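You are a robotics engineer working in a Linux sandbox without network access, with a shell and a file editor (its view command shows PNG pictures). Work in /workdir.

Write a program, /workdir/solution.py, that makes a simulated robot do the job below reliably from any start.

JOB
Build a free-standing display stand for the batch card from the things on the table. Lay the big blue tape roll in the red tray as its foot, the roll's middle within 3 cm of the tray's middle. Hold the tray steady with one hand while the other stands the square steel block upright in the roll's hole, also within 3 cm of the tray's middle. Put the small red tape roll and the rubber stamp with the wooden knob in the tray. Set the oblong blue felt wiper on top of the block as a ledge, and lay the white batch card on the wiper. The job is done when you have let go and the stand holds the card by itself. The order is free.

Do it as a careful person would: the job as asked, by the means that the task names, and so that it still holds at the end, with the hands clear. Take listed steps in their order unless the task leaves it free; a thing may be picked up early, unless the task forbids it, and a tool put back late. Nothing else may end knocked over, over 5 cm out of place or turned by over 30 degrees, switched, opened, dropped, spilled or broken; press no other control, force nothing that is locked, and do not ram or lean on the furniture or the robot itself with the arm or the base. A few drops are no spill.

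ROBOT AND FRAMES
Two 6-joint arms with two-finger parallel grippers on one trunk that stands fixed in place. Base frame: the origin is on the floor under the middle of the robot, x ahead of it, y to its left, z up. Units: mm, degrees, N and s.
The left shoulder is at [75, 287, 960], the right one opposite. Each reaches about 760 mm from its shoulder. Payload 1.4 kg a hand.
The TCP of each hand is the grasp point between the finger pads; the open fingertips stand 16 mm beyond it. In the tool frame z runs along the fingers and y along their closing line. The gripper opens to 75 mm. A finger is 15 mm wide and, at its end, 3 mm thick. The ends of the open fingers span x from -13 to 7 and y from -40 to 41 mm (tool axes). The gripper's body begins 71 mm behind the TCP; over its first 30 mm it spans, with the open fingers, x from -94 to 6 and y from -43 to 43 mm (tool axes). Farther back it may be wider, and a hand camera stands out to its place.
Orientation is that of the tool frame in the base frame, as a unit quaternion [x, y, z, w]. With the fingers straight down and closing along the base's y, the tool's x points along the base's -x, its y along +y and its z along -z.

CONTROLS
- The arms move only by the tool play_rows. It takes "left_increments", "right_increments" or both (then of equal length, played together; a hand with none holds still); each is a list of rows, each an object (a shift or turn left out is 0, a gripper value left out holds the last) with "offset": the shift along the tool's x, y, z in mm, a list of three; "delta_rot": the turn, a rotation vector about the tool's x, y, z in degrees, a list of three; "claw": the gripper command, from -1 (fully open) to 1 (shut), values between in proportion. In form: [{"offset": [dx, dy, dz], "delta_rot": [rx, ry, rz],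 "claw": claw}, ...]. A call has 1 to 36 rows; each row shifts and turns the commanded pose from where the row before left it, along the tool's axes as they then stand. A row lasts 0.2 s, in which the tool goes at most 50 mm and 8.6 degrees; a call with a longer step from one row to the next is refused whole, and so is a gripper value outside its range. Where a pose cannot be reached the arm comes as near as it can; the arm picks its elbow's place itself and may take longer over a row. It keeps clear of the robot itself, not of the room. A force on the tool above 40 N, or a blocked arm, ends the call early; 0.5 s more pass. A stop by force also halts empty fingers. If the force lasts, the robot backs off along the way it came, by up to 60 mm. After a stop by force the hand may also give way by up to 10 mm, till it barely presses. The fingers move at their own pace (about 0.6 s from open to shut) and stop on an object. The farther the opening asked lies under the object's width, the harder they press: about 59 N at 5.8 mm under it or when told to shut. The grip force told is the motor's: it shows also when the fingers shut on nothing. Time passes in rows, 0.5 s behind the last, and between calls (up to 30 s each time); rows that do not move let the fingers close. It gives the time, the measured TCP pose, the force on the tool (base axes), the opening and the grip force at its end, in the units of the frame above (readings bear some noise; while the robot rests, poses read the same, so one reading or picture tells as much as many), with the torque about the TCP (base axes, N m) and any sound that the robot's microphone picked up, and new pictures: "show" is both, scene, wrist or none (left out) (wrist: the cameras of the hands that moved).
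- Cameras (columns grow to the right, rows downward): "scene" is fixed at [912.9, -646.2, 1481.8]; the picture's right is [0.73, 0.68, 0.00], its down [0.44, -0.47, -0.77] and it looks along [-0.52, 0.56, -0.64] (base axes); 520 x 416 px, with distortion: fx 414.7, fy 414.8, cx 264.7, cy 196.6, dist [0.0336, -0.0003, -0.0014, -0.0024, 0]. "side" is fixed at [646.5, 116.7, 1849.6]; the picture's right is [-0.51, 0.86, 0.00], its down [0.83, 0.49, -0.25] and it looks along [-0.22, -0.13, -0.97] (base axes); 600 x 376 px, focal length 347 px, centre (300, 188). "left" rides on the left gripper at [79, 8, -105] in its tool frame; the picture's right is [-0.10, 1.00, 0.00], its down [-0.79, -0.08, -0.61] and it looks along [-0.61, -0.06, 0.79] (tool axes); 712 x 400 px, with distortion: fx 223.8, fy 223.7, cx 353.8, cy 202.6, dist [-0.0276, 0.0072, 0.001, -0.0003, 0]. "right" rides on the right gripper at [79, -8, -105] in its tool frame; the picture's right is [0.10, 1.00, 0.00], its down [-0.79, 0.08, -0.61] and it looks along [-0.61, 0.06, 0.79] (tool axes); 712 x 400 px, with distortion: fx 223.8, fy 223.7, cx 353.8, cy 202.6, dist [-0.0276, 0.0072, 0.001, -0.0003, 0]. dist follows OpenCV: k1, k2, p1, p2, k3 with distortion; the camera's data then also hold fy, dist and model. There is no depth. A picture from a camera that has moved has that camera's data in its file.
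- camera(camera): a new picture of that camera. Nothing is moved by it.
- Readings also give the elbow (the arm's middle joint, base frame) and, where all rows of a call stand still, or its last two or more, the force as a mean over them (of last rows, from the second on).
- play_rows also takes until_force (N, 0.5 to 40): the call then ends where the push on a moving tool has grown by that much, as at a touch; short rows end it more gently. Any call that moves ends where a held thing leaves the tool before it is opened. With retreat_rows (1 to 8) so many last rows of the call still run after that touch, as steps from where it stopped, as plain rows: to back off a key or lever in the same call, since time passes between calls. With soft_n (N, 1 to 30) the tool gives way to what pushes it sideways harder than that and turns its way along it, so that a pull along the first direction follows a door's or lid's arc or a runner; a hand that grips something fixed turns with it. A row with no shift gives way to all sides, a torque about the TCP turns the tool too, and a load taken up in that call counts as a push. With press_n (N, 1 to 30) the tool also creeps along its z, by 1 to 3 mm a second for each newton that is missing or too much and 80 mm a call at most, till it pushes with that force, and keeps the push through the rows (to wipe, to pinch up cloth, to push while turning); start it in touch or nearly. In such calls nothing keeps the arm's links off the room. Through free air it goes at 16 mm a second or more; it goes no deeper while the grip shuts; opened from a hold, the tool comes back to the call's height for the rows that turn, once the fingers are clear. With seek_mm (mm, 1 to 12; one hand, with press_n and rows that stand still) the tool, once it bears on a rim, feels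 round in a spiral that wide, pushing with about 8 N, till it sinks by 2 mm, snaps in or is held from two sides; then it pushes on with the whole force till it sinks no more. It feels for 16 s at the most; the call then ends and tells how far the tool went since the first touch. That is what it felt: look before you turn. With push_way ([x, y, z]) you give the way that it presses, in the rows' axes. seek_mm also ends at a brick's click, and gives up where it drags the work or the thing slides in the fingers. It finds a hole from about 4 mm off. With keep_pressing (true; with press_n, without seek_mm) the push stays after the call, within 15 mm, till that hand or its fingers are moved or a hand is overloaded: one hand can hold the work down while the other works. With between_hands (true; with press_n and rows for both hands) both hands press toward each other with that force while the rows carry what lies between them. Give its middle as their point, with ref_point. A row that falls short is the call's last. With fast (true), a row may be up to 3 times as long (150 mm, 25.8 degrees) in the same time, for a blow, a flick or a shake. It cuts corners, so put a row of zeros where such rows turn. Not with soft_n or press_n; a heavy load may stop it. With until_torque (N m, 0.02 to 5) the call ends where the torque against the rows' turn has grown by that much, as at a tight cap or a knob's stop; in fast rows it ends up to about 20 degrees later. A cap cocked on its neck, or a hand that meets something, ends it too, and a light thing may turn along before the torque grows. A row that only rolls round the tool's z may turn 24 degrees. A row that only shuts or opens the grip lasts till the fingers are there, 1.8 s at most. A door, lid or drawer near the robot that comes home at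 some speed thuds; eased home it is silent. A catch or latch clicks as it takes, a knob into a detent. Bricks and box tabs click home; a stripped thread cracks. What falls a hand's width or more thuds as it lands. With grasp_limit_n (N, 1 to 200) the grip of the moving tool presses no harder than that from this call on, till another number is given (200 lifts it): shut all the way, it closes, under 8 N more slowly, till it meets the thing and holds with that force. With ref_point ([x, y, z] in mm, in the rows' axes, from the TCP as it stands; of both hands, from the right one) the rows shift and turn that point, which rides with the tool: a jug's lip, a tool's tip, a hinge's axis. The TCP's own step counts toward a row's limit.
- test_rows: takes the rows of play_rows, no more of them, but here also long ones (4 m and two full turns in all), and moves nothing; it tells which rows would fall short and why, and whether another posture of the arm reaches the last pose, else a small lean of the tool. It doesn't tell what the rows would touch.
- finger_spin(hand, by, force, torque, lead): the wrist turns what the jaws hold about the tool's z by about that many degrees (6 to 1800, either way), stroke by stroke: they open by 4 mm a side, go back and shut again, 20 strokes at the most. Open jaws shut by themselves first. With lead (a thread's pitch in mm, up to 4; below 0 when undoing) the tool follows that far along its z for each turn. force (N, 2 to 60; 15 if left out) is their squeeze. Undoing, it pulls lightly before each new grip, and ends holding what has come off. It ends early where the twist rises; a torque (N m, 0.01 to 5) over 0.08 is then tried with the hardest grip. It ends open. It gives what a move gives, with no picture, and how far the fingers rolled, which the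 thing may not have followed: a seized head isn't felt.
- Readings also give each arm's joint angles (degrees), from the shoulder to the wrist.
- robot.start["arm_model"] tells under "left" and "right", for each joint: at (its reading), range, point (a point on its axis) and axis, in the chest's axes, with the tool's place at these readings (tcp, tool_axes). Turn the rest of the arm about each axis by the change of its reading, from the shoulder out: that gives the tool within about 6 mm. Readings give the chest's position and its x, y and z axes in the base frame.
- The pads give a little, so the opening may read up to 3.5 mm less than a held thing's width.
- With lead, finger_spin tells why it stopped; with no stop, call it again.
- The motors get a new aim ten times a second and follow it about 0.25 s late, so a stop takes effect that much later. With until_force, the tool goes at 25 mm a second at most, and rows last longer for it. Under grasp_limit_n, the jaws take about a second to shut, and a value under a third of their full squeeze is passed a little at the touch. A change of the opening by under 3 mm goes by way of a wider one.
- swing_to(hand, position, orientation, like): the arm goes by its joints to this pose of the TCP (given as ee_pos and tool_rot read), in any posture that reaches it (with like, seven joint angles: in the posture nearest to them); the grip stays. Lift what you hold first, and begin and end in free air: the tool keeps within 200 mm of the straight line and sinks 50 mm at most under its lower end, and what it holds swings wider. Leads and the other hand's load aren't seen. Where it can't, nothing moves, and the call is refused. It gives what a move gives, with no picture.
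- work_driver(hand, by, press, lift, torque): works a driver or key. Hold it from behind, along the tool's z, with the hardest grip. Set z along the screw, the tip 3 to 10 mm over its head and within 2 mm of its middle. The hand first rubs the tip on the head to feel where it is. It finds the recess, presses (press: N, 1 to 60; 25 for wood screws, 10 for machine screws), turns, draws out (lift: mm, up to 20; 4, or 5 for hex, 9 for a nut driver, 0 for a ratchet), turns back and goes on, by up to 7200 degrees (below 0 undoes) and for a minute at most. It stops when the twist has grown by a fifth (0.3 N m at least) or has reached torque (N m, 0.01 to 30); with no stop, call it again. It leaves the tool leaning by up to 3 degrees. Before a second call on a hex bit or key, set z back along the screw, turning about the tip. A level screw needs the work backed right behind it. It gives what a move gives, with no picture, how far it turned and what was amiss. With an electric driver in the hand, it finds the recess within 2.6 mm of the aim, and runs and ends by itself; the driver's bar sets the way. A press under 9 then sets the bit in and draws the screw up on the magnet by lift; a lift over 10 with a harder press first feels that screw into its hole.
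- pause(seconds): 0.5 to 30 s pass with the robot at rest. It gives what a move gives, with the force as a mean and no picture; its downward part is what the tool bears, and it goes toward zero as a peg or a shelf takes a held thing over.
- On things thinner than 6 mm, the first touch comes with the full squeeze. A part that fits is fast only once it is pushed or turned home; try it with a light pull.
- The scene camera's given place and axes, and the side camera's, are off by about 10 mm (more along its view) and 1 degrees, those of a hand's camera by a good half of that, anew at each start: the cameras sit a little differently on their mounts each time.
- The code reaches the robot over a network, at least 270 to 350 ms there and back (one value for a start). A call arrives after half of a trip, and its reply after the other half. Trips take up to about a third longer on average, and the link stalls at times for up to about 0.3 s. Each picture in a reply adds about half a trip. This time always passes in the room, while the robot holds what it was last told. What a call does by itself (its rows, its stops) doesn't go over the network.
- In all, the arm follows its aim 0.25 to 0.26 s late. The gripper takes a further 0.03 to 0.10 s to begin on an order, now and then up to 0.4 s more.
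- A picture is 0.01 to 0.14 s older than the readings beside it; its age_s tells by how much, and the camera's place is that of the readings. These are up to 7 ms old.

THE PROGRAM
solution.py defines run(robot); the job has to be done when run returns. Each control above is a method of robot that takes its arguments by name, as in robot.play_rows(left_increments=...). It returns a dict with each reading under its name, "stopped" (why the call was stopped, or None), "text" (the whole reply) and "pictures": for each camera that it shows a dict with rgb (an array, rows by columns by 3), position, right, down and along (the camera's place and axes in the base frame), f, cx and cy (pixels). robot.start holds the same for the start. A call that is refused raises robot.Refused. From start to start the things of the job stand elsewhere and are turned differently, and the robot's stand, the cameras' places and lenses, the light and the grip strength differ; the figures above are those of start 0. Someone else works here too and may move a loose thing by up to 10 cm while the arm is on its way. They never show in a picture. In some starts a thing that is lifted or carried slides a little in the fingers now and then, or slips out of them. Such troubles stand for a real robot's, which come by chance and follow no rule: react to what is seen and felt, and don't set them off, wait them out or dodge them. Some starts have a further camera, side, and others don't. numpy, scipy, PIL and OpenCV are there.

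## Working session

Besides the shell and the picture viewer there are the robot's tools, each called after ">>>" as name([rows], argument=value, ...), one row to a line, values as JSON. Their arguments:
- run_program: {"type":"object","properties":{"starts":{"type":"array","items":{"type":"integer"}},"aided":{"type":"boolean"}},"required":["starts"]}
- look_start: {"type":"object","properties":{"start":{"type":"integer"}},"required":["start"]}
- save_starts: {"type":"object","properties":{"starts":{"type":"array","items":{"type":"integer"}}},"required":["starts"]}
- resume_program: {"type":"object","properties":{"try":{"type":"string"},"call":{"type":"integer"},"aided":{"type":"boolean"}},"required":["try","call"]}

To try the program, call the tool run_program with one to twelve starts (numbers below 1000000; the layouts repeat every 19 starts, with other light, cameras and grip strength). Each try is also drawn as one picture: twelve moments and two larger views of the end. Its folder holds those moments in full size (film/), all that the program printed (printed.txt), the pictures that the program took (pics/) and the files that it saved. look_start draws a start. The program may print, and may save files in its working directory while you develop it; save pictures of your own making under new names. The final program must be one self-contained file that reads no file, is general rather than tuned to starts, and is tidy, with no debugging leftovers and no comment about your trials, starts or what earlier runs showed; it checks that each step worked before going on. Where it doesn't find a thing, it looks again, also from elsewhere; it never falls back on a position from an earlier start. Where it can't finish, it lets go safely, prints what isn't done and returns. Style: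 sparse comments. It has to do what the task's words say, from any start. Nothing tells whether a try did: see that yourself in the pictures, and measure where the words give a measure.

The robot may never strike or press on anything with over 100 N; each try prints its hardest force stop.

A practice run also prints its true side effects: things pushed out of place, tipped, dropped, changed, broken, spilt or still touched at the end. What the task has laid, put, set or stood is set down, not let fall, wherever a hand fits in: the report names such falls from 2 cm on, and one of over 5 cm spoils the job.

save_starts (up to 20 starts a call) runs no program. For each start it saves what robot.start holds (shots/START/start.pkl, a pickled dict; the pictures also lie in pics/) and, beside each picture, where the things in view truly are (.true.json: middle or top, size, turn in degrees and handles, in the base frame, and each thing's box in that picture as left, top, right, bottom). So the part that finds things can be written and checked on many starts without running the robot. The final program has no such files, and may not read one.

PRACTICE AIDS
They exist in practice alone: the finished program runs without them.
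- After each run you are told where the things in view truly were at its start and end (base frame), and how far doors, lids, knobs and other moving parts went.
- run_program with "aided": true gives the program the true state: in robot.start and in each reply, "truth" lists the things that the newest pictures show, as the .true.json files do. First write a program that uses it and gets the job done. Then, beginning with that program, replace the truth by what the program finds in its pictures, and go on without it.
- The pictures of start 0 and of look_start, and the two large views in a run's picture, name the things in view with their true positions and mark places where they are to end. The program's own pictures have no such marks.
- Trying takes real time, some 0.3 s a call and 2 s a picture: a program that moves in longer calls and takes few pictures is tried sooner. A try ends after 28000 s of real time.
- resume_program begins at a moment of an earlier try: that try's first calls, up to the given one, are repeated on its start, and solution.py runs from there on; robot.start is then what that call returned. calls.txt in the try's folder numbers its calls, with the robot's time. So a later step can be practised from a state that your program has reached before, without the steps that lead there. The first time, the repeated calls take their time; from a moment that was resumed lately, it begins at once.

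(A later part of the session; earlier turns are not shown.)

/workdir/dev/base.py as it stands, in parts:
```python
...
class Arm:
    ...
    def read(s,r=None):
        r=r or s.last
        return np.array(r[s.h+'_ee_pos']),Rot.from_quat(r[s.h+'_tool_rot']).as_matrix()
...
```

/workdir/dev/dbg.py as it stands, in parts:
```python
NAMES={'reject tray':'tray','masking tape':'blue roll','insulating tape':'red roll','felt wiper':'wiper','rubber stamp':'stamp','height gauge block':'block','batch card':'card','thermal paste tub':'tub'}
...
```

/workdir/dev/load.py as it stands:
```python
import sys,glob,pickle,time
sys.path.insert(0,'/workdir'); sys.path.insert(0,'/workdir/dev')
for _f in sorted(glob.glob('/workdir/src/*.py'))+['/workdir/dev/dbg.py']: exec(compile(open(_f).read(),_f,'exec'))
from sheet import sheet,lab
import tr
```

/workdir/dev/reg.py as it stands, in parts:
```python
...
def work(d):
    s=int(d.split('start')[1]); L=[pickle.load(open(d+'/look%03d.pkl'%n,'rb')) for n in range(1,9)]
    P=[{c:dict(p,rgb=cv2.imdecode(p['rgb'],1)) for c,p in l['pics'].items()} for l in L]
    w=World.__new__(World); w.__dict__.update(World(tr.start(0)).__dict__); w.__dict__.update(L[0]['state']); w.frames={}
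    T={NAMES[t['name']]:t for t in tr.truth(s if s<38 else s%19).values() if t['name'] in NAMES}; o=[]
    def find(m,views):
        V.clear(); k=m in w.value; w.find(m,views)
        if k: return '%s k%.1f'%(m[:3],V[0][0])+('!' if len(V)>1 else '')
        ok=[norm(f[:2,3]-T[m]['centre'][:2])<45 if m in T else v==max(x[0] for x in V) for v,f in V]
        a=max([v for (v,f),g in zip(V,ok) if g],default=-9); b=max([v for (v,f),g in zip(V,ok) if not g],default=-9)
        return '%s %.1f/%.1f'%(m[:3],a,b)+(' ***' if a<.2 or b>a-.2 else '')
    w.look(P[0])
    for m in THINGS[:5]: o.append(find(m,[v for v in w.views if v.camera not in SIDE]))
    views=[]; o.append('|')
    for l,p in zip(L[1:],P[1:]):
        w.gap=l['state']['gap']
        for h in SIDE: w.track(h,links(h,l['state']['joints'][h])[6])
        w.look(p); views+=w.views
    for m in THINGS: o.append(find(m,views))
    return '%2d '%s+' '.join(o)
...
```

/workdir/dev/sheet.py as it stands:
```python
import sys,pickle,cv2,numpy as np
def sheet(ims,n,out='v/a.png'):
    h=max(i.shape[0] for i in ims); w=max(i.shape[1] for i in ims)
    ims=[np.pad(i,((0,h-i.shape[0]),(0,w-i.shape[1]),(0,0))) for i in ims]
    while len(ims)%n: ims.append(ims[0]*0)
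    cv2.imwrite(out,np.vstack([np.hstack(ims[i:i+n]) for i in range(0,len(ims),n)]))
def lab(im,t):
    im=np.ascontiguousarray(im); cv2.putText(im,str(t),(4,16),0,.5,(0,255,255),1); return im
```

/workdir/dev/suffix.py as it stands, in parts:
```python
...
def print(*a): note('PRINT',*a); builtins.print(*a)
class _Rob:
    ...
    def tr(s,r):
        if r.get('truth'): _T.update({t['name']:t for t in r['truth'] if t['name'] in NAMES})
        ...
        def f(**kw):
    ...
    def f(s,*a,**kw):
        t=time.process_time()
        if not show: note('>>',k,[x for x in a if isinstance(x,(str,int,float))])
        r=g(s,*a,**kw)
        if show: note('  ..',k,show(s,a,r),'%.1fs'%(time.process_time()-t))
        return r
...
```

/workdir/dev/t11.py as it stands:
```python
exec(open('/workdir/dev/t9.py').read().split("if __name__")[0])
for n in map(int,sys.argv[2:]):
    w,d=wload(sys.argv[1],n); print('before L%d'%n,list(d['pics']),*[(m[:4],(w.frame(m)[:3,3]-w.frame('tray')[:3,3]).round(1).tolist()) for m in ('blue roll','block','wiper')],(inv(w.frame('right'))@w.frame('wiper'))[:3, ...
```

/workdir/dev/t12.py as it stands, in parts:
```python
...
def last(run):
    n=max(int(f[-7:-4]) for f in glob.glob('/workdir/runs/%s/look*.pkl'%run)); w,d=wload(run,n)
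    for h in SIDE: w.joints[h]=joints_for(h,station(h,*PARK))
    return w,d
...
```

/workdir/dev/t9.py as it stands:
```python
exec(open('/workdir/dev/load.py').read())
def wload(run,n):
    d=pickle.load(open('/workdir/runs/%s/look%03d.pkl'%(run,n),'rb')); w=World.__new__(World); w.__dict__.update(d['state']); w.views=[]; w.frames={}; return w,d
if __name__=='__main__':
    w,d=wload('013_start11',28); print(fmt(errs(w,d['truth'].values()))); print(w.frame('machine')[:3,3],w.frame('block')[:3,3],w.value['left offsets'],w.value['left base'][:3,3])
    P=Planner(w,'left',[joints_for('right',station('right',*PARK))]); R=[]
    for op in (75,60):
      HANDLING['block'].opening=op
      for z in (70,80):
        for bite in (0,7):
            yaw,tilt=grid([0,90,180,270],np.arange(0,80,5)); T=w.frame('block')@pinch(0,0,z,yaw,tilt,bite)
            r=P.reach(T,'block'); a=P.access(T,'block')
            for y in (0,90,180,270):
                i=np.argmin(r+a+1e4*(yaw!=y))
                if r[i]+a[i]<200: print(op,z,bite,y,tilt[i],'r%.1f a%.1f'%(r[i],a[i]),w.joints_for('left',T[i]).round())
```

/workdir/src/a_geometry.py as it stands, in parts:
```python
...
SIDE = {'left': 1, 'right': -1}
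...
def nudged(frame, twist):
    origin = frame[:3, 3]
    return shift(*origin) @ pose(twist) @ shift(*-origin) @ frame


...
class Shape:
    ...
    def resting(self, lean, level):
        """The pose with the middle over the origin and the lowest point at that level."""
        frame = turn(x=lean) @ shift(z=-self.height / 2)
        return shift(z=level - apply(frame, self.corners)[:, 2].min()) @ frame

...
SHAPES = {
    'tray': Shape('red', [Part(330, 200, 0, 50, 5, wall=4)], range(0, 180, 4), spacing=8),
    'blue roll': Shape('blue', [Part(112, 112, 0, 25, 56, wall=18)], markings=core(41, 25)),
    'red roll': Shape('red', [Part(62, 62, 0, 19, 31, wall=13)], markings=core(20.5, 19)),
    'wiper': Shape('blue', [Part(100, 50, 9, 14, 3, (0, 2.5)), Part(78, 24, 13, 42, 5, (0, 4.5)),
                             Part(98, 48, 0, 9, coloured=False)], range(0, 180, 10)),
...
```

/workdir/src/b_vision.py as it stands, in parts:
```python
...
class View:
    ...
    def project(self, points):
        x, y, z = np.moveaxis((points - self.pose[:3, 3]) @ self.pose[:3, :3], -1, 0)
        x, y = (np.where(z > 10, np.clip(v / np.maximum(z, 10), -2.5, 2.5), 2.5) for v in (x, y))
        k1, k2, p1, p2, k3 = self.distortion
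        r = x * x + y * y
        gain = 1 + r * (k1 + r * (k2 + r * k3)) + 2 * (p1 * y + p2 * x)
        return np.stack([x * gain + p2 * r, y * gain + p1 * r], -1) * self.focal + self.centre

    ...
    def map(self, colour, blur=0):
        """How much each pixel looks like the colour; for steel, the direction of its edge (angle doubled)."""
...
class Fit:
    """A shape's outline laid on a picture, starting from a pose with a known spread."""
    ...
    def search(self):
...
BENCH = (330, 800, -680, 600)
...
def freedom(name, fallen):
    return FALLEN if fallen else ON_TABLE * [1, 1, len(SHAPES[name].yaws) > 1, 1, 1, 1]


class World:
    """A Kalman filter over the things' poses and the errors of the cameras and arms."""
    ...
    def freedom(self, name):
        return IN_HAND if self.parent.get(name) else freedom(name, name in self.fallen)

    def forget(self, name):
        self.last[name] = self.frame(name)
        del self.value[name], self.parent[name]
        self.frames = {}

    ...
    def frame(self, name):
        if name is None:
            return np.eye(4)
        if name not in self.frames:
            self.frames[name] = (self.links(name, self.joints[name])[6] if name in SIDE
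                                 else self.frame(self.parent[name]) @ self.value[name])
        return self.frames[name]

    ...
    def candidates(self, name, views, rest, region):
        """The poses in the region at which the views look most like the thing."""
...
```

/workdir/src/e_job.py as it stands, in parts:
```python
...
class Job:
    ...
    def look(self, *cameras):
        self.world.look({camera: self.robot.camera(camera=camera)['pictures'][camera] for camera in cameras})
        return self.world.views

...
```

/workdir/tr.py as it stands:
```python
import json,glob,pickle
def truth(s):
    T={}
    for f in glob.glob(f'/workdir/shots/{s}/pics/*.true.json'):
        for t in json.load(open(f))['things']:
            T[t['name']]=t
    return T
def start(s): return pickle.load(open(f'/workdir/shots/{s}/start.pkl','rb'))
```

```bash
cd /workdir && cat dev/sh.py; python dev/sh.py 017_start90 63:r 68:r 70:r 68:l; python dev/t11.py 017_start90 58 59 60 61 62 63 64 67 68 69 70 71 72; grep -n 'set_down.*wiper' -A22 runs/017_start90/log.txt | cut -c1-250
```

```text
import sys,glob,cv2; sys.path.insert(0,'dev')
from sheet import *
d=glob.glob('runs/'+sys.argv[1])[0]; fs=[]
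for a in sys.argv[2:]:
    n,_,c=a.partition(':'); fs+=sorted(glob.glob(f'{d}/L{int(n):03d}_{c}*.jpg'))
sheet([lab(cv2.imread(f),f.split('/')[-1][:-4]) for f in fs],2 if len(fs)<7 else 3)
before L58 ['right'] ('blue', [0.1, 2.0, 4.0]) ('bloc', [1.5, 0.9, 4.0]) ('wipe', [-140.7, -284.4, 31.7]) [26.2  0.  22.4]
before L59 ['right'] ('blue', [-0.2, 2.1, 4.0]) ('bloc', [1.1, 1.2, 4.0]) ('wipe', [0.9, -1.9, 139.0]) [26.8 -0.4 19.4]
before L60 ['right'] ('blue', [0.4, 2.7, 4.0]) ('bloc', [2.2, 1.9, 4.0]) ('wipe', [1.5, 1.2, 129.0]) [26.3 -0.3 20. ]
before L61 ['right'] ('blue', [0.6, 3.1, 4.0]) ('bloc', [2.7, 2.4, 4.0]) ('wipe', [1.9, 2.8, 102.8]) [26.1 -0.2 20.5]
before L62 ['scene', 'side', 'right'] ('blue', [0.9, 3.3, 4.0]) ('bloc', [3.0, 2.9, 4.0]) ('wipe', [3.0, 2.9, 95.0]) [53.8 -0.1 76.8]
before L63 ['right'] ('blue', [1.2, 2.6, 4.0]) ('bloc', [3.0, 2.1, 4.0]) ('wipe', [4.2, 5.8, 95.0]) [ 55.4   0.3 141.3]
before L64 ['left'] ('blue', [1.1, 2.8, 4.0]) ('bloc', [3.0, 2.3, 4.0]) ('wipe', [3.8, 6.0, 95.0]) [ 56.4   1.1 140.5]
before L67 ['left'] ('blue', [0.7, 2.2, 4.0]) ('bloc', [1.5, 1.1, 4.0]) ('wipe', [3.8, 5.8, 95.0]) [ 56.6   0.3 140.6]
before L68 ['left', 'right'] ('blue', [0.4, 2.3, 4.0]) ('bloc', [1.1, 0.9, 4.0]) ('wipe', [16.4, -11.4, 95.0]) [ 57.6 -21.2 139.3]
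before L69 ['left', 'right'] ('blue', [0.3, 2.4, 4.0]) ('bloc', [1.2, 1.2, 4.0]) ('wipe', [10.3, -10.9, 95.0]) [ 60.6 -17.6 135.1]
before L70 ['left', 'right'] ('blue', [0.4, 2.6, 4.0]) ('bloc', [1.4, 1.3, 4.0]) ('wipe', [10.3, -10.6, 95.0]) [ 60.8 -17.6 135.4]
before L71 ['scene', 'side', 'left', 'right'] ('blue', [0.2, 2.6, 4.0]) ('bloc', [1.3, 1.2, 4.0]) ('wipe', [10.2, -10.8, 95.0]) [ 61.  -17.7 135.6]
before L72 ['scene', 'side', 'left', 'right'] ('blue', [0.4, 1.9, 4.0]) ('bloc', [1.5, 0.5, 4.0]) ('wipe', [10.1, -11.7, 95.0]) [-350.9  395.3  197.3]
253:>> set_down ['right', 'wiper', 'block']
254-  .. best ('right', 'wiper', 0.5, 'tilt 55', [28, 54, 58, 14, 2, -1]) 0.1s
255-#174 t335.0 right 26 pos [634  10 953] q [28 53 49 23  2  0] lag [ 0.2 -0.1 -0.5  0.3 -0.1 -0.2] mm [ 0.2 -1.3 -3.7] F [-4 -3  0] gap 23.2 51.9
256-  L59 ri:tray 0.55/432/1 ri:wiper 0.77/249/1 ri:stamp 0.49/224/0! ri:card 0.97/125/4 ri:block 0.89/225/1
257-#176 t337.3 right 4 pos [634  12 943] q [28 53 51 21  2  0] lag [-0.1  0.2 -0.7  0.5  0.2  0. ] mm [-0.7 -0.2 -1.9] F [-1  0  0] gap 23.2 51.7
258-  L60 ri:tray 0.70/359/1 ri:wiper 0.65/248/0 ri:stamp 0.49/257/0! ri:card 0.97/135/1 ri:block 0.88/257/0
259-  .. close_in [2.  0.2 0.4 0.4 0.  0.1] 0.2s
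260-#178 t340.1 right 6 pos [634  14 917] q [28 54 56 16  2 -1] lag [-0.1  0.1 -0.3  0.1  0.   0.2] mm [-1.   0.8 -0.3] F [1 0 1] gap 23.2 51.9
261-  L61 ri:tray 0.65/341/0 ri:blue  0.96/251/1 ri:wiper 0.62/244/1 ri:stamp 0.42/364/2! ri:card 0.97/139/1 ri:block 0.83/208/0
262-  .. close_in [ 0.3  1.4 -0.6  0.2  0.6 -0.2] 0.3s
263-#180 t342.9 right 6 pos [635  13 909] q [28 54 58 13  3 -1] lag [ 0.1 -0.3  0.7 -0.6 -0.1  0.1] mm [ 0.9 -0.5  0.6] F [2 2 1] gap 23.2 51.6
264-#181 t344.2 right 2 pos [637  14 908] q [28 54 59 12  3 -1] lag [ 0.1 -0.2 -0.1  0.9 -0.1  0.1] mm [2.4 0.3 0.3] F [4 3 2] gap 23.2 51.6
265->> let_go ['right']
266-#182 t346.3 right 3 pos [636  14 909] q [28 54 59 12  3 -1] lag [-0.  -0.2 -0.1  0.9 -0.1  0.1] mm [1.8 1.3 0.3] F [0 0 0] gap 60.3 0.1
267-#183 t349.6 right 12 pos [608  -2 964] q [28 43 65 17  3 -1] lag [-0.   0.2 -0.8  0.7  0.   0.1] mm [-0.4 -0.1 -1.4] F [6 3 0] gap 60.3 0.1
268-  L62 sc:tray 0.97/430/3 sc:blue  0.97/204/0 sc:red r 0.77/50/0 sc:wiper 0.91/83/1 sc:stamp 0.55/104/0 sc:machi 1.00/34/0 sc:card 0.95/164/2 sc:block 0.56/45/0 si:tray 0.97/300/0 si:blue  0.77/100/0 si:red r 1.00/43/0 si:stamp 0.32/63/0! si:machi
269-  .. best ('left', 'card', 2.5, 'tilt 90', [-12, 53, 107, -70, -28, -91]) 0.1s
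270-  .. best ('right', 'wiper', 2.2, 'tilt 55', [24, 31, 75, 20, 14, -9]) 0.0s
271-  .. best ('right', 'card', 2.7, 'tilt 90', [17, 53, 106, -70, 23, 90]) 0.1s
272-  .. best ('left', 'wiper', 2.2, 'tilt 55', [-16, 33, 70, 27, -28, 20]) 0.0s
273->> transfer ['card', 'wiper']
274-  .. best ('left', 'card', 2.5, 'tilt 90', [-12, 53, 107, -70, -28, -91]) 0.1s
275-  .. best ('right', 'wiper', 2.2, 'tilt 55', [24, 31, 75, 20, 14, -9]) 0.0s
--
295:>> set_down ['left', 'card', 'wiper']
296-  .. best ('left', 'card', 0.9, 'tilt 90', [-18, 51, 107, -69, -14, -91]) 0.0s
297-#200 t394.0 left 36 pos [602  40 965] q [-18  43 108 -61 -14 -91] lag [-0.2  0.1  0.  -0.7  0.3 -0.2] mm [ 0.4  1.6 -1.6] F [-4  2  1] gap 1.7 17.1
298-  L68 le:tray 0.21/281/1! le:blue  0.93/680/0 le:wiper 0.85/368/6 le:stamp 0.39/447/0! le:card 0.00/289/0! le:block 0.70/238/1 ri:right 0.89/576/0 ri:tray 0.83/292/0 ri:wiper 0.66/259/0 ri:stamp 0.48/189/0! ri:card 0.99/273/4
299-#203 t399.1 left 13 pos [608  51 953] q [-12  50  98 -57 -36 -90] lag [ 0.1 -0.1  0.   0.2 -0.2 -0.1] mm [ 0.4 -0.4 -0.4] F [-4  1  1] gap 1.7 17.8
300-  L69 le:tray 0.48/295/1! le:blue  0.90/763/2 le:wiper 0.82/364/1 le:stamp 0.47/427/1! le:card 0.00/281/0! le:block 0.87/263/0 ri:right 0.89/576/0 ri:tray 0.85/293/0 ri:wiper 0.62/256/0 ri:stamp 0.47/188/0! ri:card 0.99/293/0
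301-  .. close_in [ 3.1  0.6  2.1  0.2 -0.2  0.2] 0.6s
302-#206 t402.7 left 6 pos [609  54 923] q [-11  55  97 -60 -36 -90] lag [-0.  -0.2  0.2 -0.3 -0.  -0.2] mm [ 0.5 -0.  -2.5] F [-5  1  2] gap 1.7 17.0
303-  L70 le:tray 0.57/273/0 le:blue  0.95/715/0 le:wiper 0.78/342/0 le:stamp 0.50/492/1! le:card 0.00/280/0! le:block 0.89/245/0 ri:right 0.90/576/0 ri:tray 0.87/293/0 ri:wiper 0.77/155/0 ri:stamp 0.66/184/14 ri:card 1.00/312/0
304-  .. close_in [-0.7  2.4  0.6 -0.3  0.3 -0.1] 0.5s
305-#209 t406.2 left 5 pos [609  54 919] q [-11  56  97 -62 -36 -90] lag [ 0.   0.2  0.1  0.  -0.2  0.1] mm [0.9 0.  2.7] F [-1  0  2] gap 1.7 17.5
306-#210 t407.4 left 2 pos [609  54 918] q [-11  56  97 -62 -36 -90] lag [ 0.  -0.1  0.3  0.4 -0.1  0.2] mm [ 1.  -0.2  2.3] F [-3  1  2] gap 1.7 17.3
307->> let_go ['left']
308-#211 t410.0 left 3 pos [609  53 919] q [-11  56  97 -63 -36 -90] lag [ 0.1  0.   0.3  0.5 -0.2  0.2] mm [ 0.9 -1.   3.6] F [0 0 0] gap 26.9 0.1
309-#212 t413.2 left 12 pos [562 101 917] q [ -6  49 113 -71 -42 -90] lag [ 0.1  0.1 -0.2  0.1  0.2 -0.1] mm [-1.3 -0.9  0.2] F [-1  0  0] gap 26.9 0.1
310-  L71 sc:tray 0.95/401/2 sc:blue  0.94/190/0 sc:red r 0.73/50/0 sc:stamp 0.74/120/0 sc:machi 1.00/34/0 sc:card 0.96/182/0 sc:block 0.60/35/0 si:tray 0.97/276/0 si:blue  0.56/38/0 si:red r 0.96/43/0 si:stamp 0.74/52/0 si:machi 0.89/26/0 si:card 0.
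311->> free_hands []
312->> free ['left']
313-#217 t422.4 left 25 pos [ 268  405 1008] q [ 26  -8 105  74  -5  24] lag [-0.   0.  -0.1  0.1 -0.  -0.1] mm [ 0.1  0.4 -0.2] F [ 1 -1 -1] gap 26.9 0.1
314->> free ['right']
315-#218 t427.9 right 21 pos [ 264 -393 1006] q [-24 -10 107  74   5 -23] lag [ 0.1  0.  -0.2  0.1  0.2 -0.1] mm [-0.4 -0.7 -0.5] F [3 1 1] gap 74.7 0.1
316->> free ['left']
317-  L72 sc:tray 0.96/398/0 sc:blue  0.95/190/0 sc:red r 0.75/50/0 sc:stamp 0.73/116/0 sc:machi 1.00/34/0 sc:card 0.96/182/1 sc:block 0.61/35/0 si:tray 0.98/353/0 si:blue  0.60/38/0 si:red r 0.98/43/0 si:stamp 0.81/50/0 si:machi 0.89/26/0 si:card 0.
```

View /workdir/v/a.png

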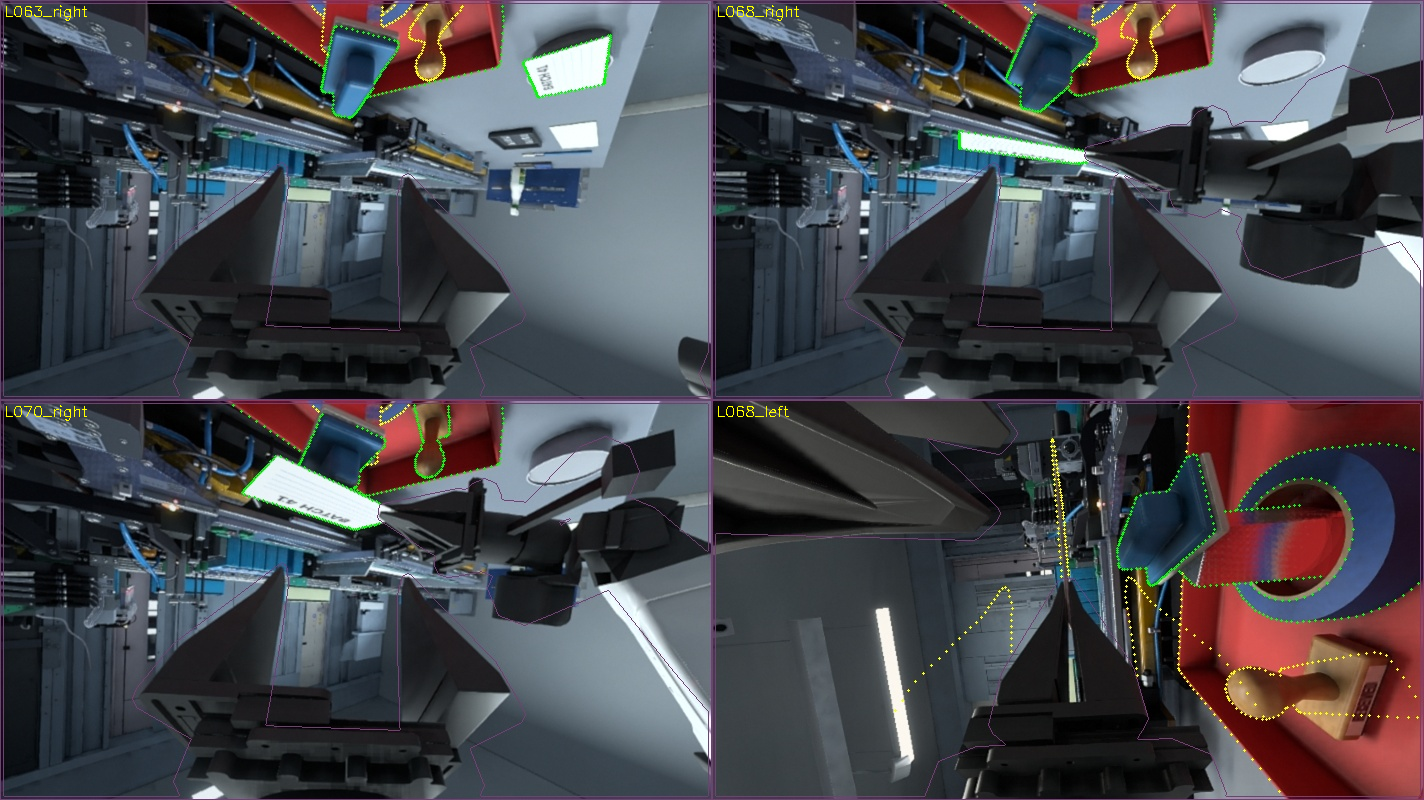

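```bash
cd /workdir && cat > /tmp/z.py <<'E'
__name__='x'
exec(open('/workdir/dev/t9.py').read())
ims=[]
for n,c in ((62,'scene'),(62,'side'),(71,'scene'),(62,'right'),(64,'left'),(65,'left'),(66,'left'),(67,'left')):
    w,d=wload('017_start90',n); w2,_=wload('017_start90',n+1)
    p=d['pics'][c]; p=dict(p,rgb=cv2.imdecode(p['rgb'],1)); v=View(c,p); v.pose=w2.frame(c+' camera') if c not in SIDE else w.frame(c+' camera')
    x,y=v.project(w.frame('block')[:3,3]+[0,0,90]); r=45 if c!='right' else 120
    im=cv2.getRectSubPix(p['rgb'],(2*r,2*r),(float(x),float(y)))
    ims.append(lab(cv2.resize(im[...,::-1],(360,360),interpolation=cv2.INTER_CUBIC),'%d %s'%(n,c)))
sheet(ims,4)
E
python /tmp/z.py
```

```text
(no output)
```

View /workdir/v/a.png

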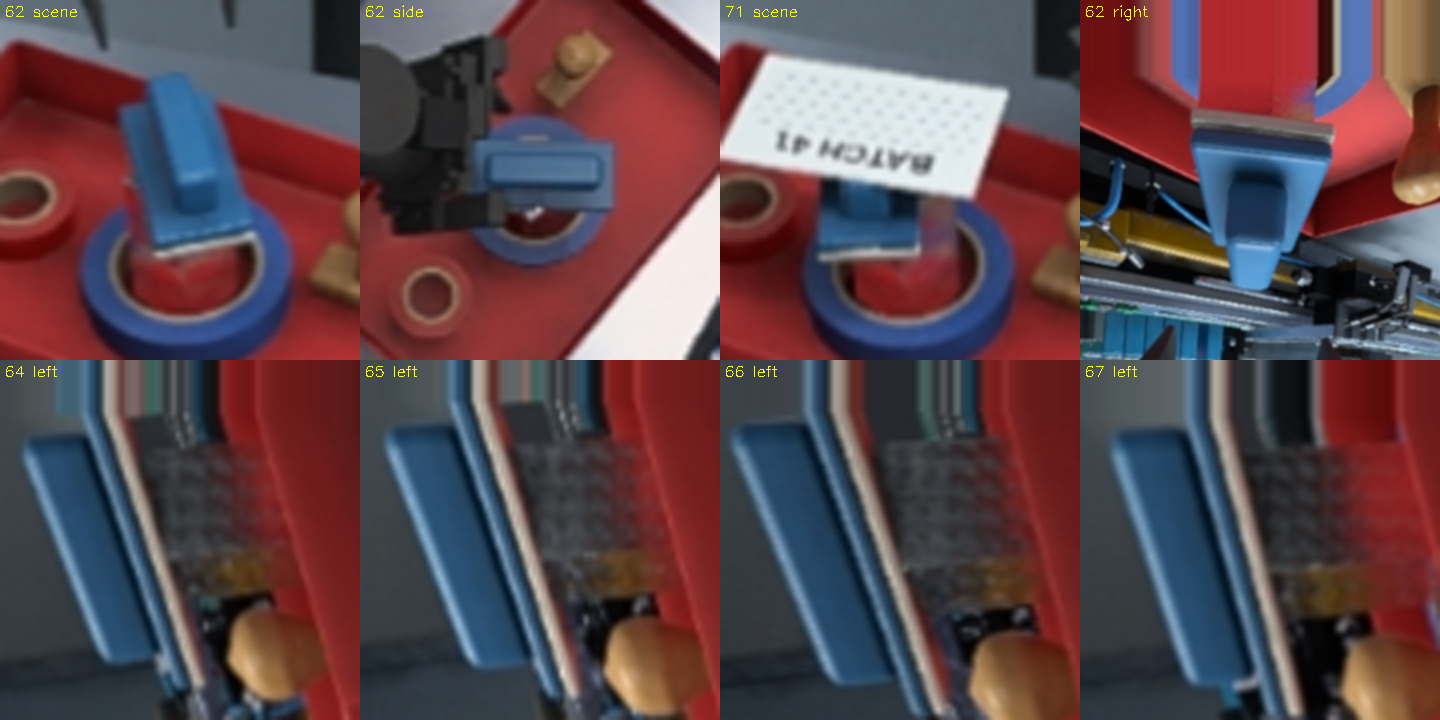

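```bash
cd /workdir && cat dev/t2.py; cat dev/fb5.py dev/fb6.py; grep -n 'FIND block' runs/017_start78/log.txt | cut -c1-200; cat > /tmp/z.py <<'E'
__name__='x'
exec(open('/workdir/dev/t9.py').read())
ims=[]; run='017_start78'
T={NAMES[t['name']]:t for t in tr.truth(2).values() if t['name'] in NAMES}; print(T['block'])
import re
ln=[l for l in open('runs/%s/log.txt'%run) if 'FIND block' in l][0]; pos=np.array(eval(re.search(r'\[(-?\d+, -?\d+, -?\d+)\]',ln).group(0)),float); print(pos)
for n in range(1,16):
    w,d=wload(run,n); w2,_=wload(run,n+1)
    for c,p in d['pics'].items():
        p=dict(p,rgb=cv2.imdecode(p['rgb'],1)); w.look({c:p}); v=w.views[0]
        x,y=v.project(pos+[0,0,45]); r=70 if c in SIDE else 35
        if not(0<x<p['rgb'].shape[1] and 0<y<p['rgb'].shape[0]): continue
        im=cv2.getRectSubPix(p['rgb'],(2*r,2*r),(float(x),float(y)))
        ims.append(lab(cv2.resize(im[...,::-1],(300,300),interpolation=cv2.INTER_CUBIC),'%d %s'%(n,c)))
sheet(ims[:10],5)
E
python /tmp/z.py
```

```text
exec(open('/workdir/dev/load.py').read())
def tw(s):
    st=tr.start(s); w=World(st)
    for t in tr.truth(s).values():
        m=NAMES.get(t['name'])
        if m: w.put(m,shift(*t['centre'][:2],t['foot_top_z'][0])@turn(z=t['yaw']),np.zeros(6))
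    w.put('machine',shift(*w.frame('tub')[:3,3]+[250,-675,0]),np.zeros(6))
    for h in SIDE: w.joints[h]=joints_for(h,station(h,*PARK))
    J=Job.__new__(Job); J.world=w; return w,J
tilt=lambda T:np.degrees(np.arccos(-T[2,2]))
if __name__=='__main__':
  for s in map(int,sys.argv[1:]):
    w,J=tw(s); o=[]; t0=time.time()
    for m in STEPS:
        sup=HANDLING[m].support; c,h,b,a,p=J.plan(m,sup); T=w.frame(m)@b
        o_=OTHER[h]; w.joints[o_]=joints_for(o_,station(o_,*PARK)) if p is None else w.joints_for(o_,w.frame('tray')@p if m=='block' else p)
        Planner(w,h).route(joints_for(h,station(h,*PARK)),backed(T,70,m),HANDLING[m].opening)
        w.put(m,inv(a),np.zeros(6),h); P=Planner(w,h); F=w.frame(sup)@P.place(m,sup)
        q0=w.joints_for(h,shift(z=35)@T); r=np.vstack([q0,P.route(q0,shift(z=48)@F@a,None)]); path=np.vstack([np.linspace(r[k],r[k+1],10) for k in range(3)])
        o.append('%s %s %4.1f t%2.0f j%3.0f h%3.0f'%(m[:3],h[0],c,tilt(T),min(w.joints_for(h,T)[2],w.joints_for(h,F@a)[2]),(w.links(h,path)[6]@inv(a))[:,2,3].max()-780))
        w.put(m,F,np.zeros(6))
    print('%2d'%s,' | '.join(o),'%.0fs'%(time.time()-t0))
exec(open('/workdir/dev/fb3.py').read().split("def work")[0].replace('.split("def work")[0])','.split("def wo"+"rk")[0])') if 0 else open('/workdir/dev/fb2.py').read().split("def work")[0])
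from scipy.linalg import eigh
def weakest(f):
    A=(f.normals.T*f.length)@f.normals+np.eye(2)*2; B=(f.normals.T*f.length*f.good)@f.normals+np.eye(2)*0.9
    return eigh(B,A)[0][0]
def judge(w,name,views,frame,doubt):
    for scale in (1,0.25):
        spread=np.diag(np.square(doubt*scale+0.3))
        fits=[f for f in (Fit(w,v,name,frame,spread) for v in views) if f.in_view and hasattr(f,'good')]
        good=[f for f in fits if f.quality>0.45]
        if not good: return frame,[]
        tw=solve(inv(spread)+sum(f.information for f in good),sum(f.evidence for f in good))
        frame=nudged(frame,tw*(doubt>0))
    return frame,fits
def work(f):
    run,k,w,views,c,t,C=pickle.load(open(f,'rb')); R=[]
    for i,(rest,F) in enumerate(C):
        if i%6>3: continue
        G,fits=judge(w,'block',views,F,4*FALLEN)
        if fits: R.append((norm(mid(G)-c),lean(G),t['tilt'],[(f.view.camera,f.quality,weakest(f),f.share,f.length.sum()) for f in fits]))
    return run[-2:]+' %d'%k,R
if __name__=='__main__':
    import multiprocessing as mp; cv2.setNumThreads(1)
    pickle.dump(mp.Pool(2).map(work,sorted(glob.glob('/tmp/fb_0*.pkl'))),open('/tmp/fb5.pkl','wb'))
import pickle,numpy as np
D=pickle.load(open('/tmp/fb5.pkl','rb'))
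wt=lambda s,l:s*min(l/100,2)**.5
def v0(F): return sum((q-.45)*wt(s,l) for c,q,k,s,l in F)
def v1(F): return sum((k-.35)*wt(s,l) for c,q,k,s,l in F)
def v2(F): return sum((q-.45)*wt(s,l)/sum(g[0]==c for g in F)**.5 for c,q,k,s,l in F)
def v3(F): return sum((k-.35)*wt(s,l)/sum(g[0]==c for g in F)**.5 for c,q,k,s,l in F)
def v4(F): return sum((q-.45)*wt(s,l)*(1+2*(q<.45)) for c,q,k,s,l in F)
def v5(F): return sum(((q+k)/2-.42)*wt(s,l)*(1+(q+k<.84)) for c,q,k,s,l in F)
for n,R in D:
    o=[]
    for v in (v0,v1,v2,v3,v4,v5):
        t=[v(F) for d,l,tl,F in R if d<5 and abs(l-tl)<6]; f=[v(F) for d,l,tl,F in R if not(d<8 and abs(l-tl)<10)]
        o.append('%5.2f/%5.2f'%(max(t,default=-9),max(f,default=-9)))
    print(n,'  '.join(o))
32:FIND block new [(0.02, [659, 212, 780], 0), (-0.18, [346, 436, 780], 0), (-0.41, [359, 174, 780], 0), (-0.45, [363, 215, 780], 0)] 8.1s
62:FIND block new [(0.11, [660, 213, 780], 0), (-0.33, [354, 453, 780], 0), (-0.51, [584, 291, 780], 0), (-0.72, [397, 44, 784], 0)] 10.3s
92:FIND block new [(0.08, [659, 212, 780], 0), (-0.22, [790, 450, 780], 0), (-0.33, [760, -289, 780], 0), (-0.37, [582, 291, 780], 0)] 8.6s
233:FIND block new [(-0.01, [659, 212, 780], 0), (-0.16, [434, -69, 784], 0), (-0.46, [365, -101, 780], 0), (-0.74, [365, -170, 780], 0)] 9.4s
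268:FIND block new [(-0.22, [661, 216, 780], 0), (-0.37, [394, 59, 784], 0), (-0.54, [362, 190, 780], 0), (-0.81, [330, 49, 780], 0)] 13.5s
{'name': 'height gauge block', 'centre': [659.0, 215.0, 825.0], 'size': [40.0, 40.0, 91.0], 'yaw': -162.0, 'tilt': 0, 'foot_top_z': [780.0, 871.0], 'box': [380, 260, 405, 294]}
[659. 212. 780.]
```

View /workdir/v/a.png

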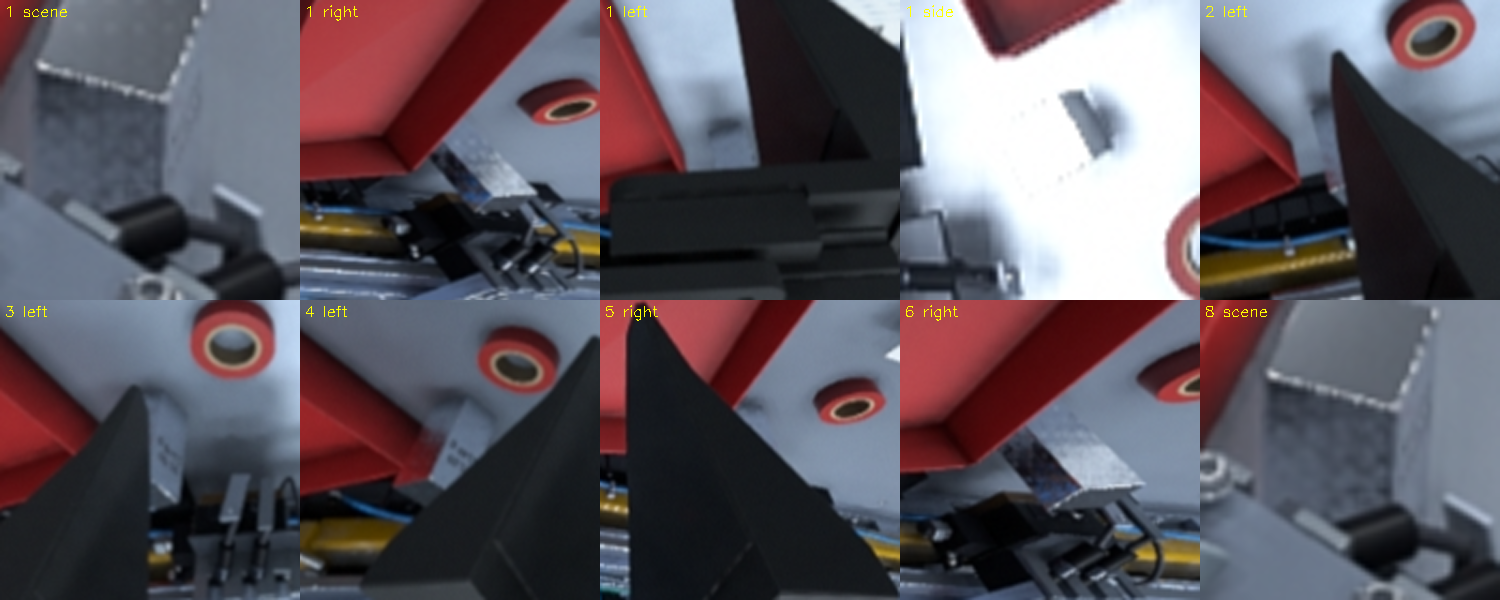

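```bash
cd /workdir && ls runs | sed 's/_start.*//' | uniq -c | tail -8; cat > dev/ub.py <<'E'
# upright block: candidates' fits after first survey
exec(open('/workdir/dev/load.py').read())
W0=World(tr.start(0)).__dict__
import copy
def wl(d,n):
    l=pickle.load(open(d+'/look%03d.pkl'%n,'rb')); w=World.__new__(World); w.__dict__.update(copy.deepcopy(W0)); w.__dict__.update(l['state']); w.frames={}; w.views=[]
    return w,{c:dict(p,rgb=cv2.imdecode(p['rgb'],1)) for c,p in l['pics'].items()}
def work(d):
  try:
    s=int(d.split('start')[1]); views=[]
    for n in range(2,9):
        w,p=wl(d,n); w.look(p); views+=w.views
    w,_=wl(d,9); R={}
    T={NAMES[t['name']]:t for t in tr.truth(s if s<38 else s%19).values() if t['name'] in NAMES}
    for m in ('block','card'):
        if m in w.value: w.forget(m)
        R[m]=[]
        for F in w.candidates(m,views,SHAPES[m].resting(0,30*(m=='card')),BENCH):
            rr=[]
            for k in (6,1.5):
                doubt=k*freedom(m,False); spread=np.diag(np.square(np.maximum(doubt,[0,0,0,0,0,doubt[3]/2])+0.3))
                fits=[f for f in (Fit(w,v,m,F,spread) for v in views) if f.in_view]
                good=[f for f in fits if f.quality>0.45]
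                tw=solve(sum((f.information for f in good),inv(spread)),sum((f.evidence for f in good),np.zeros(6)))
                F=nudged(F,tw*(doubt>0)); rr.append([(f.view.camera,f.quality,f.weakest,f.share,f.length.sum()) for f in fits])
            R[m].append((norm(F[:2,3]-T[m]['centre'][:2]),rr))
    return d.split('/')[-1],R
  except Exception as e: return d.split('/')[-1],repr(e)
if __name__=='__main__':
    import multiprocessing as mp; cv2.setNumThreads(1)
    pickle.dump(mp.Pool(2).map(work,sorted(d for g in sys.argv[1:] for d in glob.glob('/workdir/runs/'+g)),1),open('/tmp/ub.pkl','wb'))
E
time timeout 570 python dev/ub.py '014*' '015*' '016*' '017*'
```

```text
      1 010
      3 011
      6 012
     12 013
     12 014
     12 015
     10 016
     12 017
real	9m30.017s
user	0m0.656s
sys	0m0.049s
```

```bash
cd /workdir && pkill -f ub.py; export OMP_NUM_THREADS=1 OPENBLAS_NUM_THREADS=1; python - <<'E'
s=open('dev/ub.py').read()
s=s[:s.index("    pickle.dump(mp")]+"""    out=[]
    for r in mp.Pool(2).imap(work,[d for g in sys.argv[1:] for d in sorted(glob.glob('/workdir/runs/'+g))]):
        out.append(r); pickle.dump(out,open('/tmp/ub.pkl','wb')); print(r[0],time.time()%1e4,flush=True)
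"""
open('dev/ub.py','w').write(s)
E
(setsid nohup python dev/ub.py '017*' '016*' '015*' '014*' '013*' > /tmp/ub.log 2>&1 &); sleep 240; cat /tmp/ub.log
```

```text
bash: line 153: setsid: command not found
```

```bash
cd /workdir && export OMP_NUM_THREADS=1 OPENBLAS_NUM_THREADS=1; (nohup python dev/ub.py '017*' '016*' '015*' '014*' '013*' > /tmp/ub.log 2>&1 &); sleep 200; cat /tmp/ub.log
```

```text
017_start76 3532.770631790161
017_start78 3532.7722737789154
017_start80 3548.37602186203
017_start81 3550.5506842136383
017_start82 3566.074018239975
017_start84 3568.873699426651
017_start86 3584.13729763031
017_start87 3588.381134033203
017_start89 3604.9504199028015
017_start90 3610.7242238521576
017_start91 3629.415684938431
017_start99 3634.163726568222
016_start57 3651.3580963611603
016_start58 3660.186565876007
016_start59 3676.7103986740112
016_start60 3683.580968618393
016_start61 3697.775387763977
016_start63 3705.7051038742065
```

```bash
cd /workdir && sleep 400; wc -l /tmp/ub.log; cat > dev/ub2.py <<'E'
import pickle,numpy as np
D=pickle.load(open('/tmp/ub.pkl','rb'))
wt=lambda s,l:s*min(l/100,2)**.5
V={'q':lambda q,k:q-.45,'k':lambda q,k:k-.35,'mix':lambda q,k:(q+k)/2-.4,'k3':lambda q,k:k-.3}
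print([d for d in D if isinstance(d[1],str)])
for m in ('block','card'):
  for rnd in (0,1):
    for vn,v in V.items():
        T=[];F=[];N=[]
        for n,R in D:
            if isinstance(R,str): continue
            s=[(d,sum(v(q,k)*wt(s,l) for c,q,k,s,l in rr[rnd])) for d,rr in R[m]]
            T.append(max([x for d,x in s if d<30],default=-9)); F.append(max([x for d,x in s if d>=30],default=-9)); N.append(n[-2:])
        T,F=np.array(T),np.array(F); i=np.argsort(T)[:5]; j=np.argsort(-F)[:4]; g=np.argsort(T-F)[:3]
        print(m,rnd,'%4s'%vn,'true',' '.join('%s:%.2f'%(N[a],T[a]) for a in i),'| false',' '.join('%s:%.2f'%(N[a],F[a]) for a in j),'| gap',' '.join('%s:%.2f'%(N[a],T[a]-F[a]) for a in g))
E
python dev/ub2.py
```

```text
53 /tmp/ub.log
[]
block 0    q true 78:0.12 30:0.35 11:0.40 55:0.40 89:0.42 | false 63:0.61 13:0.22 25:0.17 35:0.16 | gap 78:0.13 13:0.36 30:0.42
block 0    k true 78:0.03 11:0.30 24:0.30 89:0.35 30:0.35 | false 63:0.24 72:0.03 52:-0.01 87:-0.03 | gap 78:0.18 11:0.37 30:0.49
block 0  mix true 78:0.07 11:0.35 30:0.35 24:0.39 89:0.39 | false 63:0.43 13:0.08 87:0.03 25:0.02 | gap 78:0.15 11:0.42 13:0.44
block 0   k3 true 78:0.14 11:0.43 24:0.44 30:0.46 89:0.52 | false 63:0.47 72:0.16 52:0.15 39:0.10 | gap 78:0.23 11:0.37 30:0.50
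block 1    q true 78:0.14 89:0.24 30:0.37 55:0.37 31:0.40 | false 25:-0.01 66:-0.03 27:-0.04 80:-0.05 | gap 78:0.33 31:0.48 30:0.49
block 1    k true 78:-0.02 24:0.17 89:0.19 11:0.34 31:0.35 | false 80:-0.04 87:-0.06 25:-0.06 49:-0.11 | gap 78:0.28 31:0.52 30:0.52
block 1  mix true 78:0.06 89:0.21 24:0.31 30:0.36 31:0.38 | false 25:-0.04 80:-0.04 87:-0.06 66:-0.07 | gap 78:0.30 31:0.50 30:0.51
block 1   k3 true 78:0.10 24:0.31 89:0.36 30:0.47 11:0.47 | false 87:-0.01 80:-0.02 25:-0.02 49:-0.03 | gap 78:0.32 30:0.55 49:0.61
card 0    q true 76:-9.00 80:-9.00 81:-9.00 87:-9.00 57:-9.00 | false 50:1.60 76:1.18 82:1.15 17:1.09 | gap 50:-10.60 76:-10.18 17:-10.09
card 0    k true 76:-9.00 80:-9.00 81:-9.00 87:-9.00 57:-9.00 | false 50:1.12 76:1.06 41:1.00 45:0.88 | gap 50:-10.12 76:-10.06 41:-10.00
card 0  mix true 76:-9.00 80:-9.00 81:-9.00 87:-9.00 57:-9.00 | false 50:1.36 76:1.12 82:1.01 41:1.00 | gap 50:-10.36 76:-10.12 41:-10.00
card 0   k3 true 76:-9.00 80:-9.00 81:-9.00 87:-9.00 57:-9.00 | false 50:1.45 76:1.45 41:1.26 55:1.11 | gap 50:-10.45 76:-10.45 41:-10.26
card 1    q true 76:-9.00 80:-9.00 81:-9.00 87:-9.00 57:-9.00 | false 13:0.87 20:0.57 65:0.56 24:0.53 | gap 20:-9.57 65:-9.56 22:-9.53
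card 1    k true 76:-9.00 80:-9.00 81:-9.00 87:-9.00 57:-9.00 | false 13:0.85 24:0.55 65:0.48 67:0.44 | gap 65:-9.48 67:-9.44 22:-9.34
card 1  mix true 76:-9.00 80:-9.00 81:-9.00 87:-9.00 57:-9.00 | false 13:0.86 24:0.54 65:0.52 78:0.42 | gap 65:-9.52 22:-9.41 67:-9.36
card 1   k3 true 76:-9.00 80:-9.00 81:-9.00 87:-9.00 57:-9.00 | false 13:1.22 24:0.89 78:0.83 65:0.82 | gap 65:-9.82 67:-9.79 22:-9.65
```

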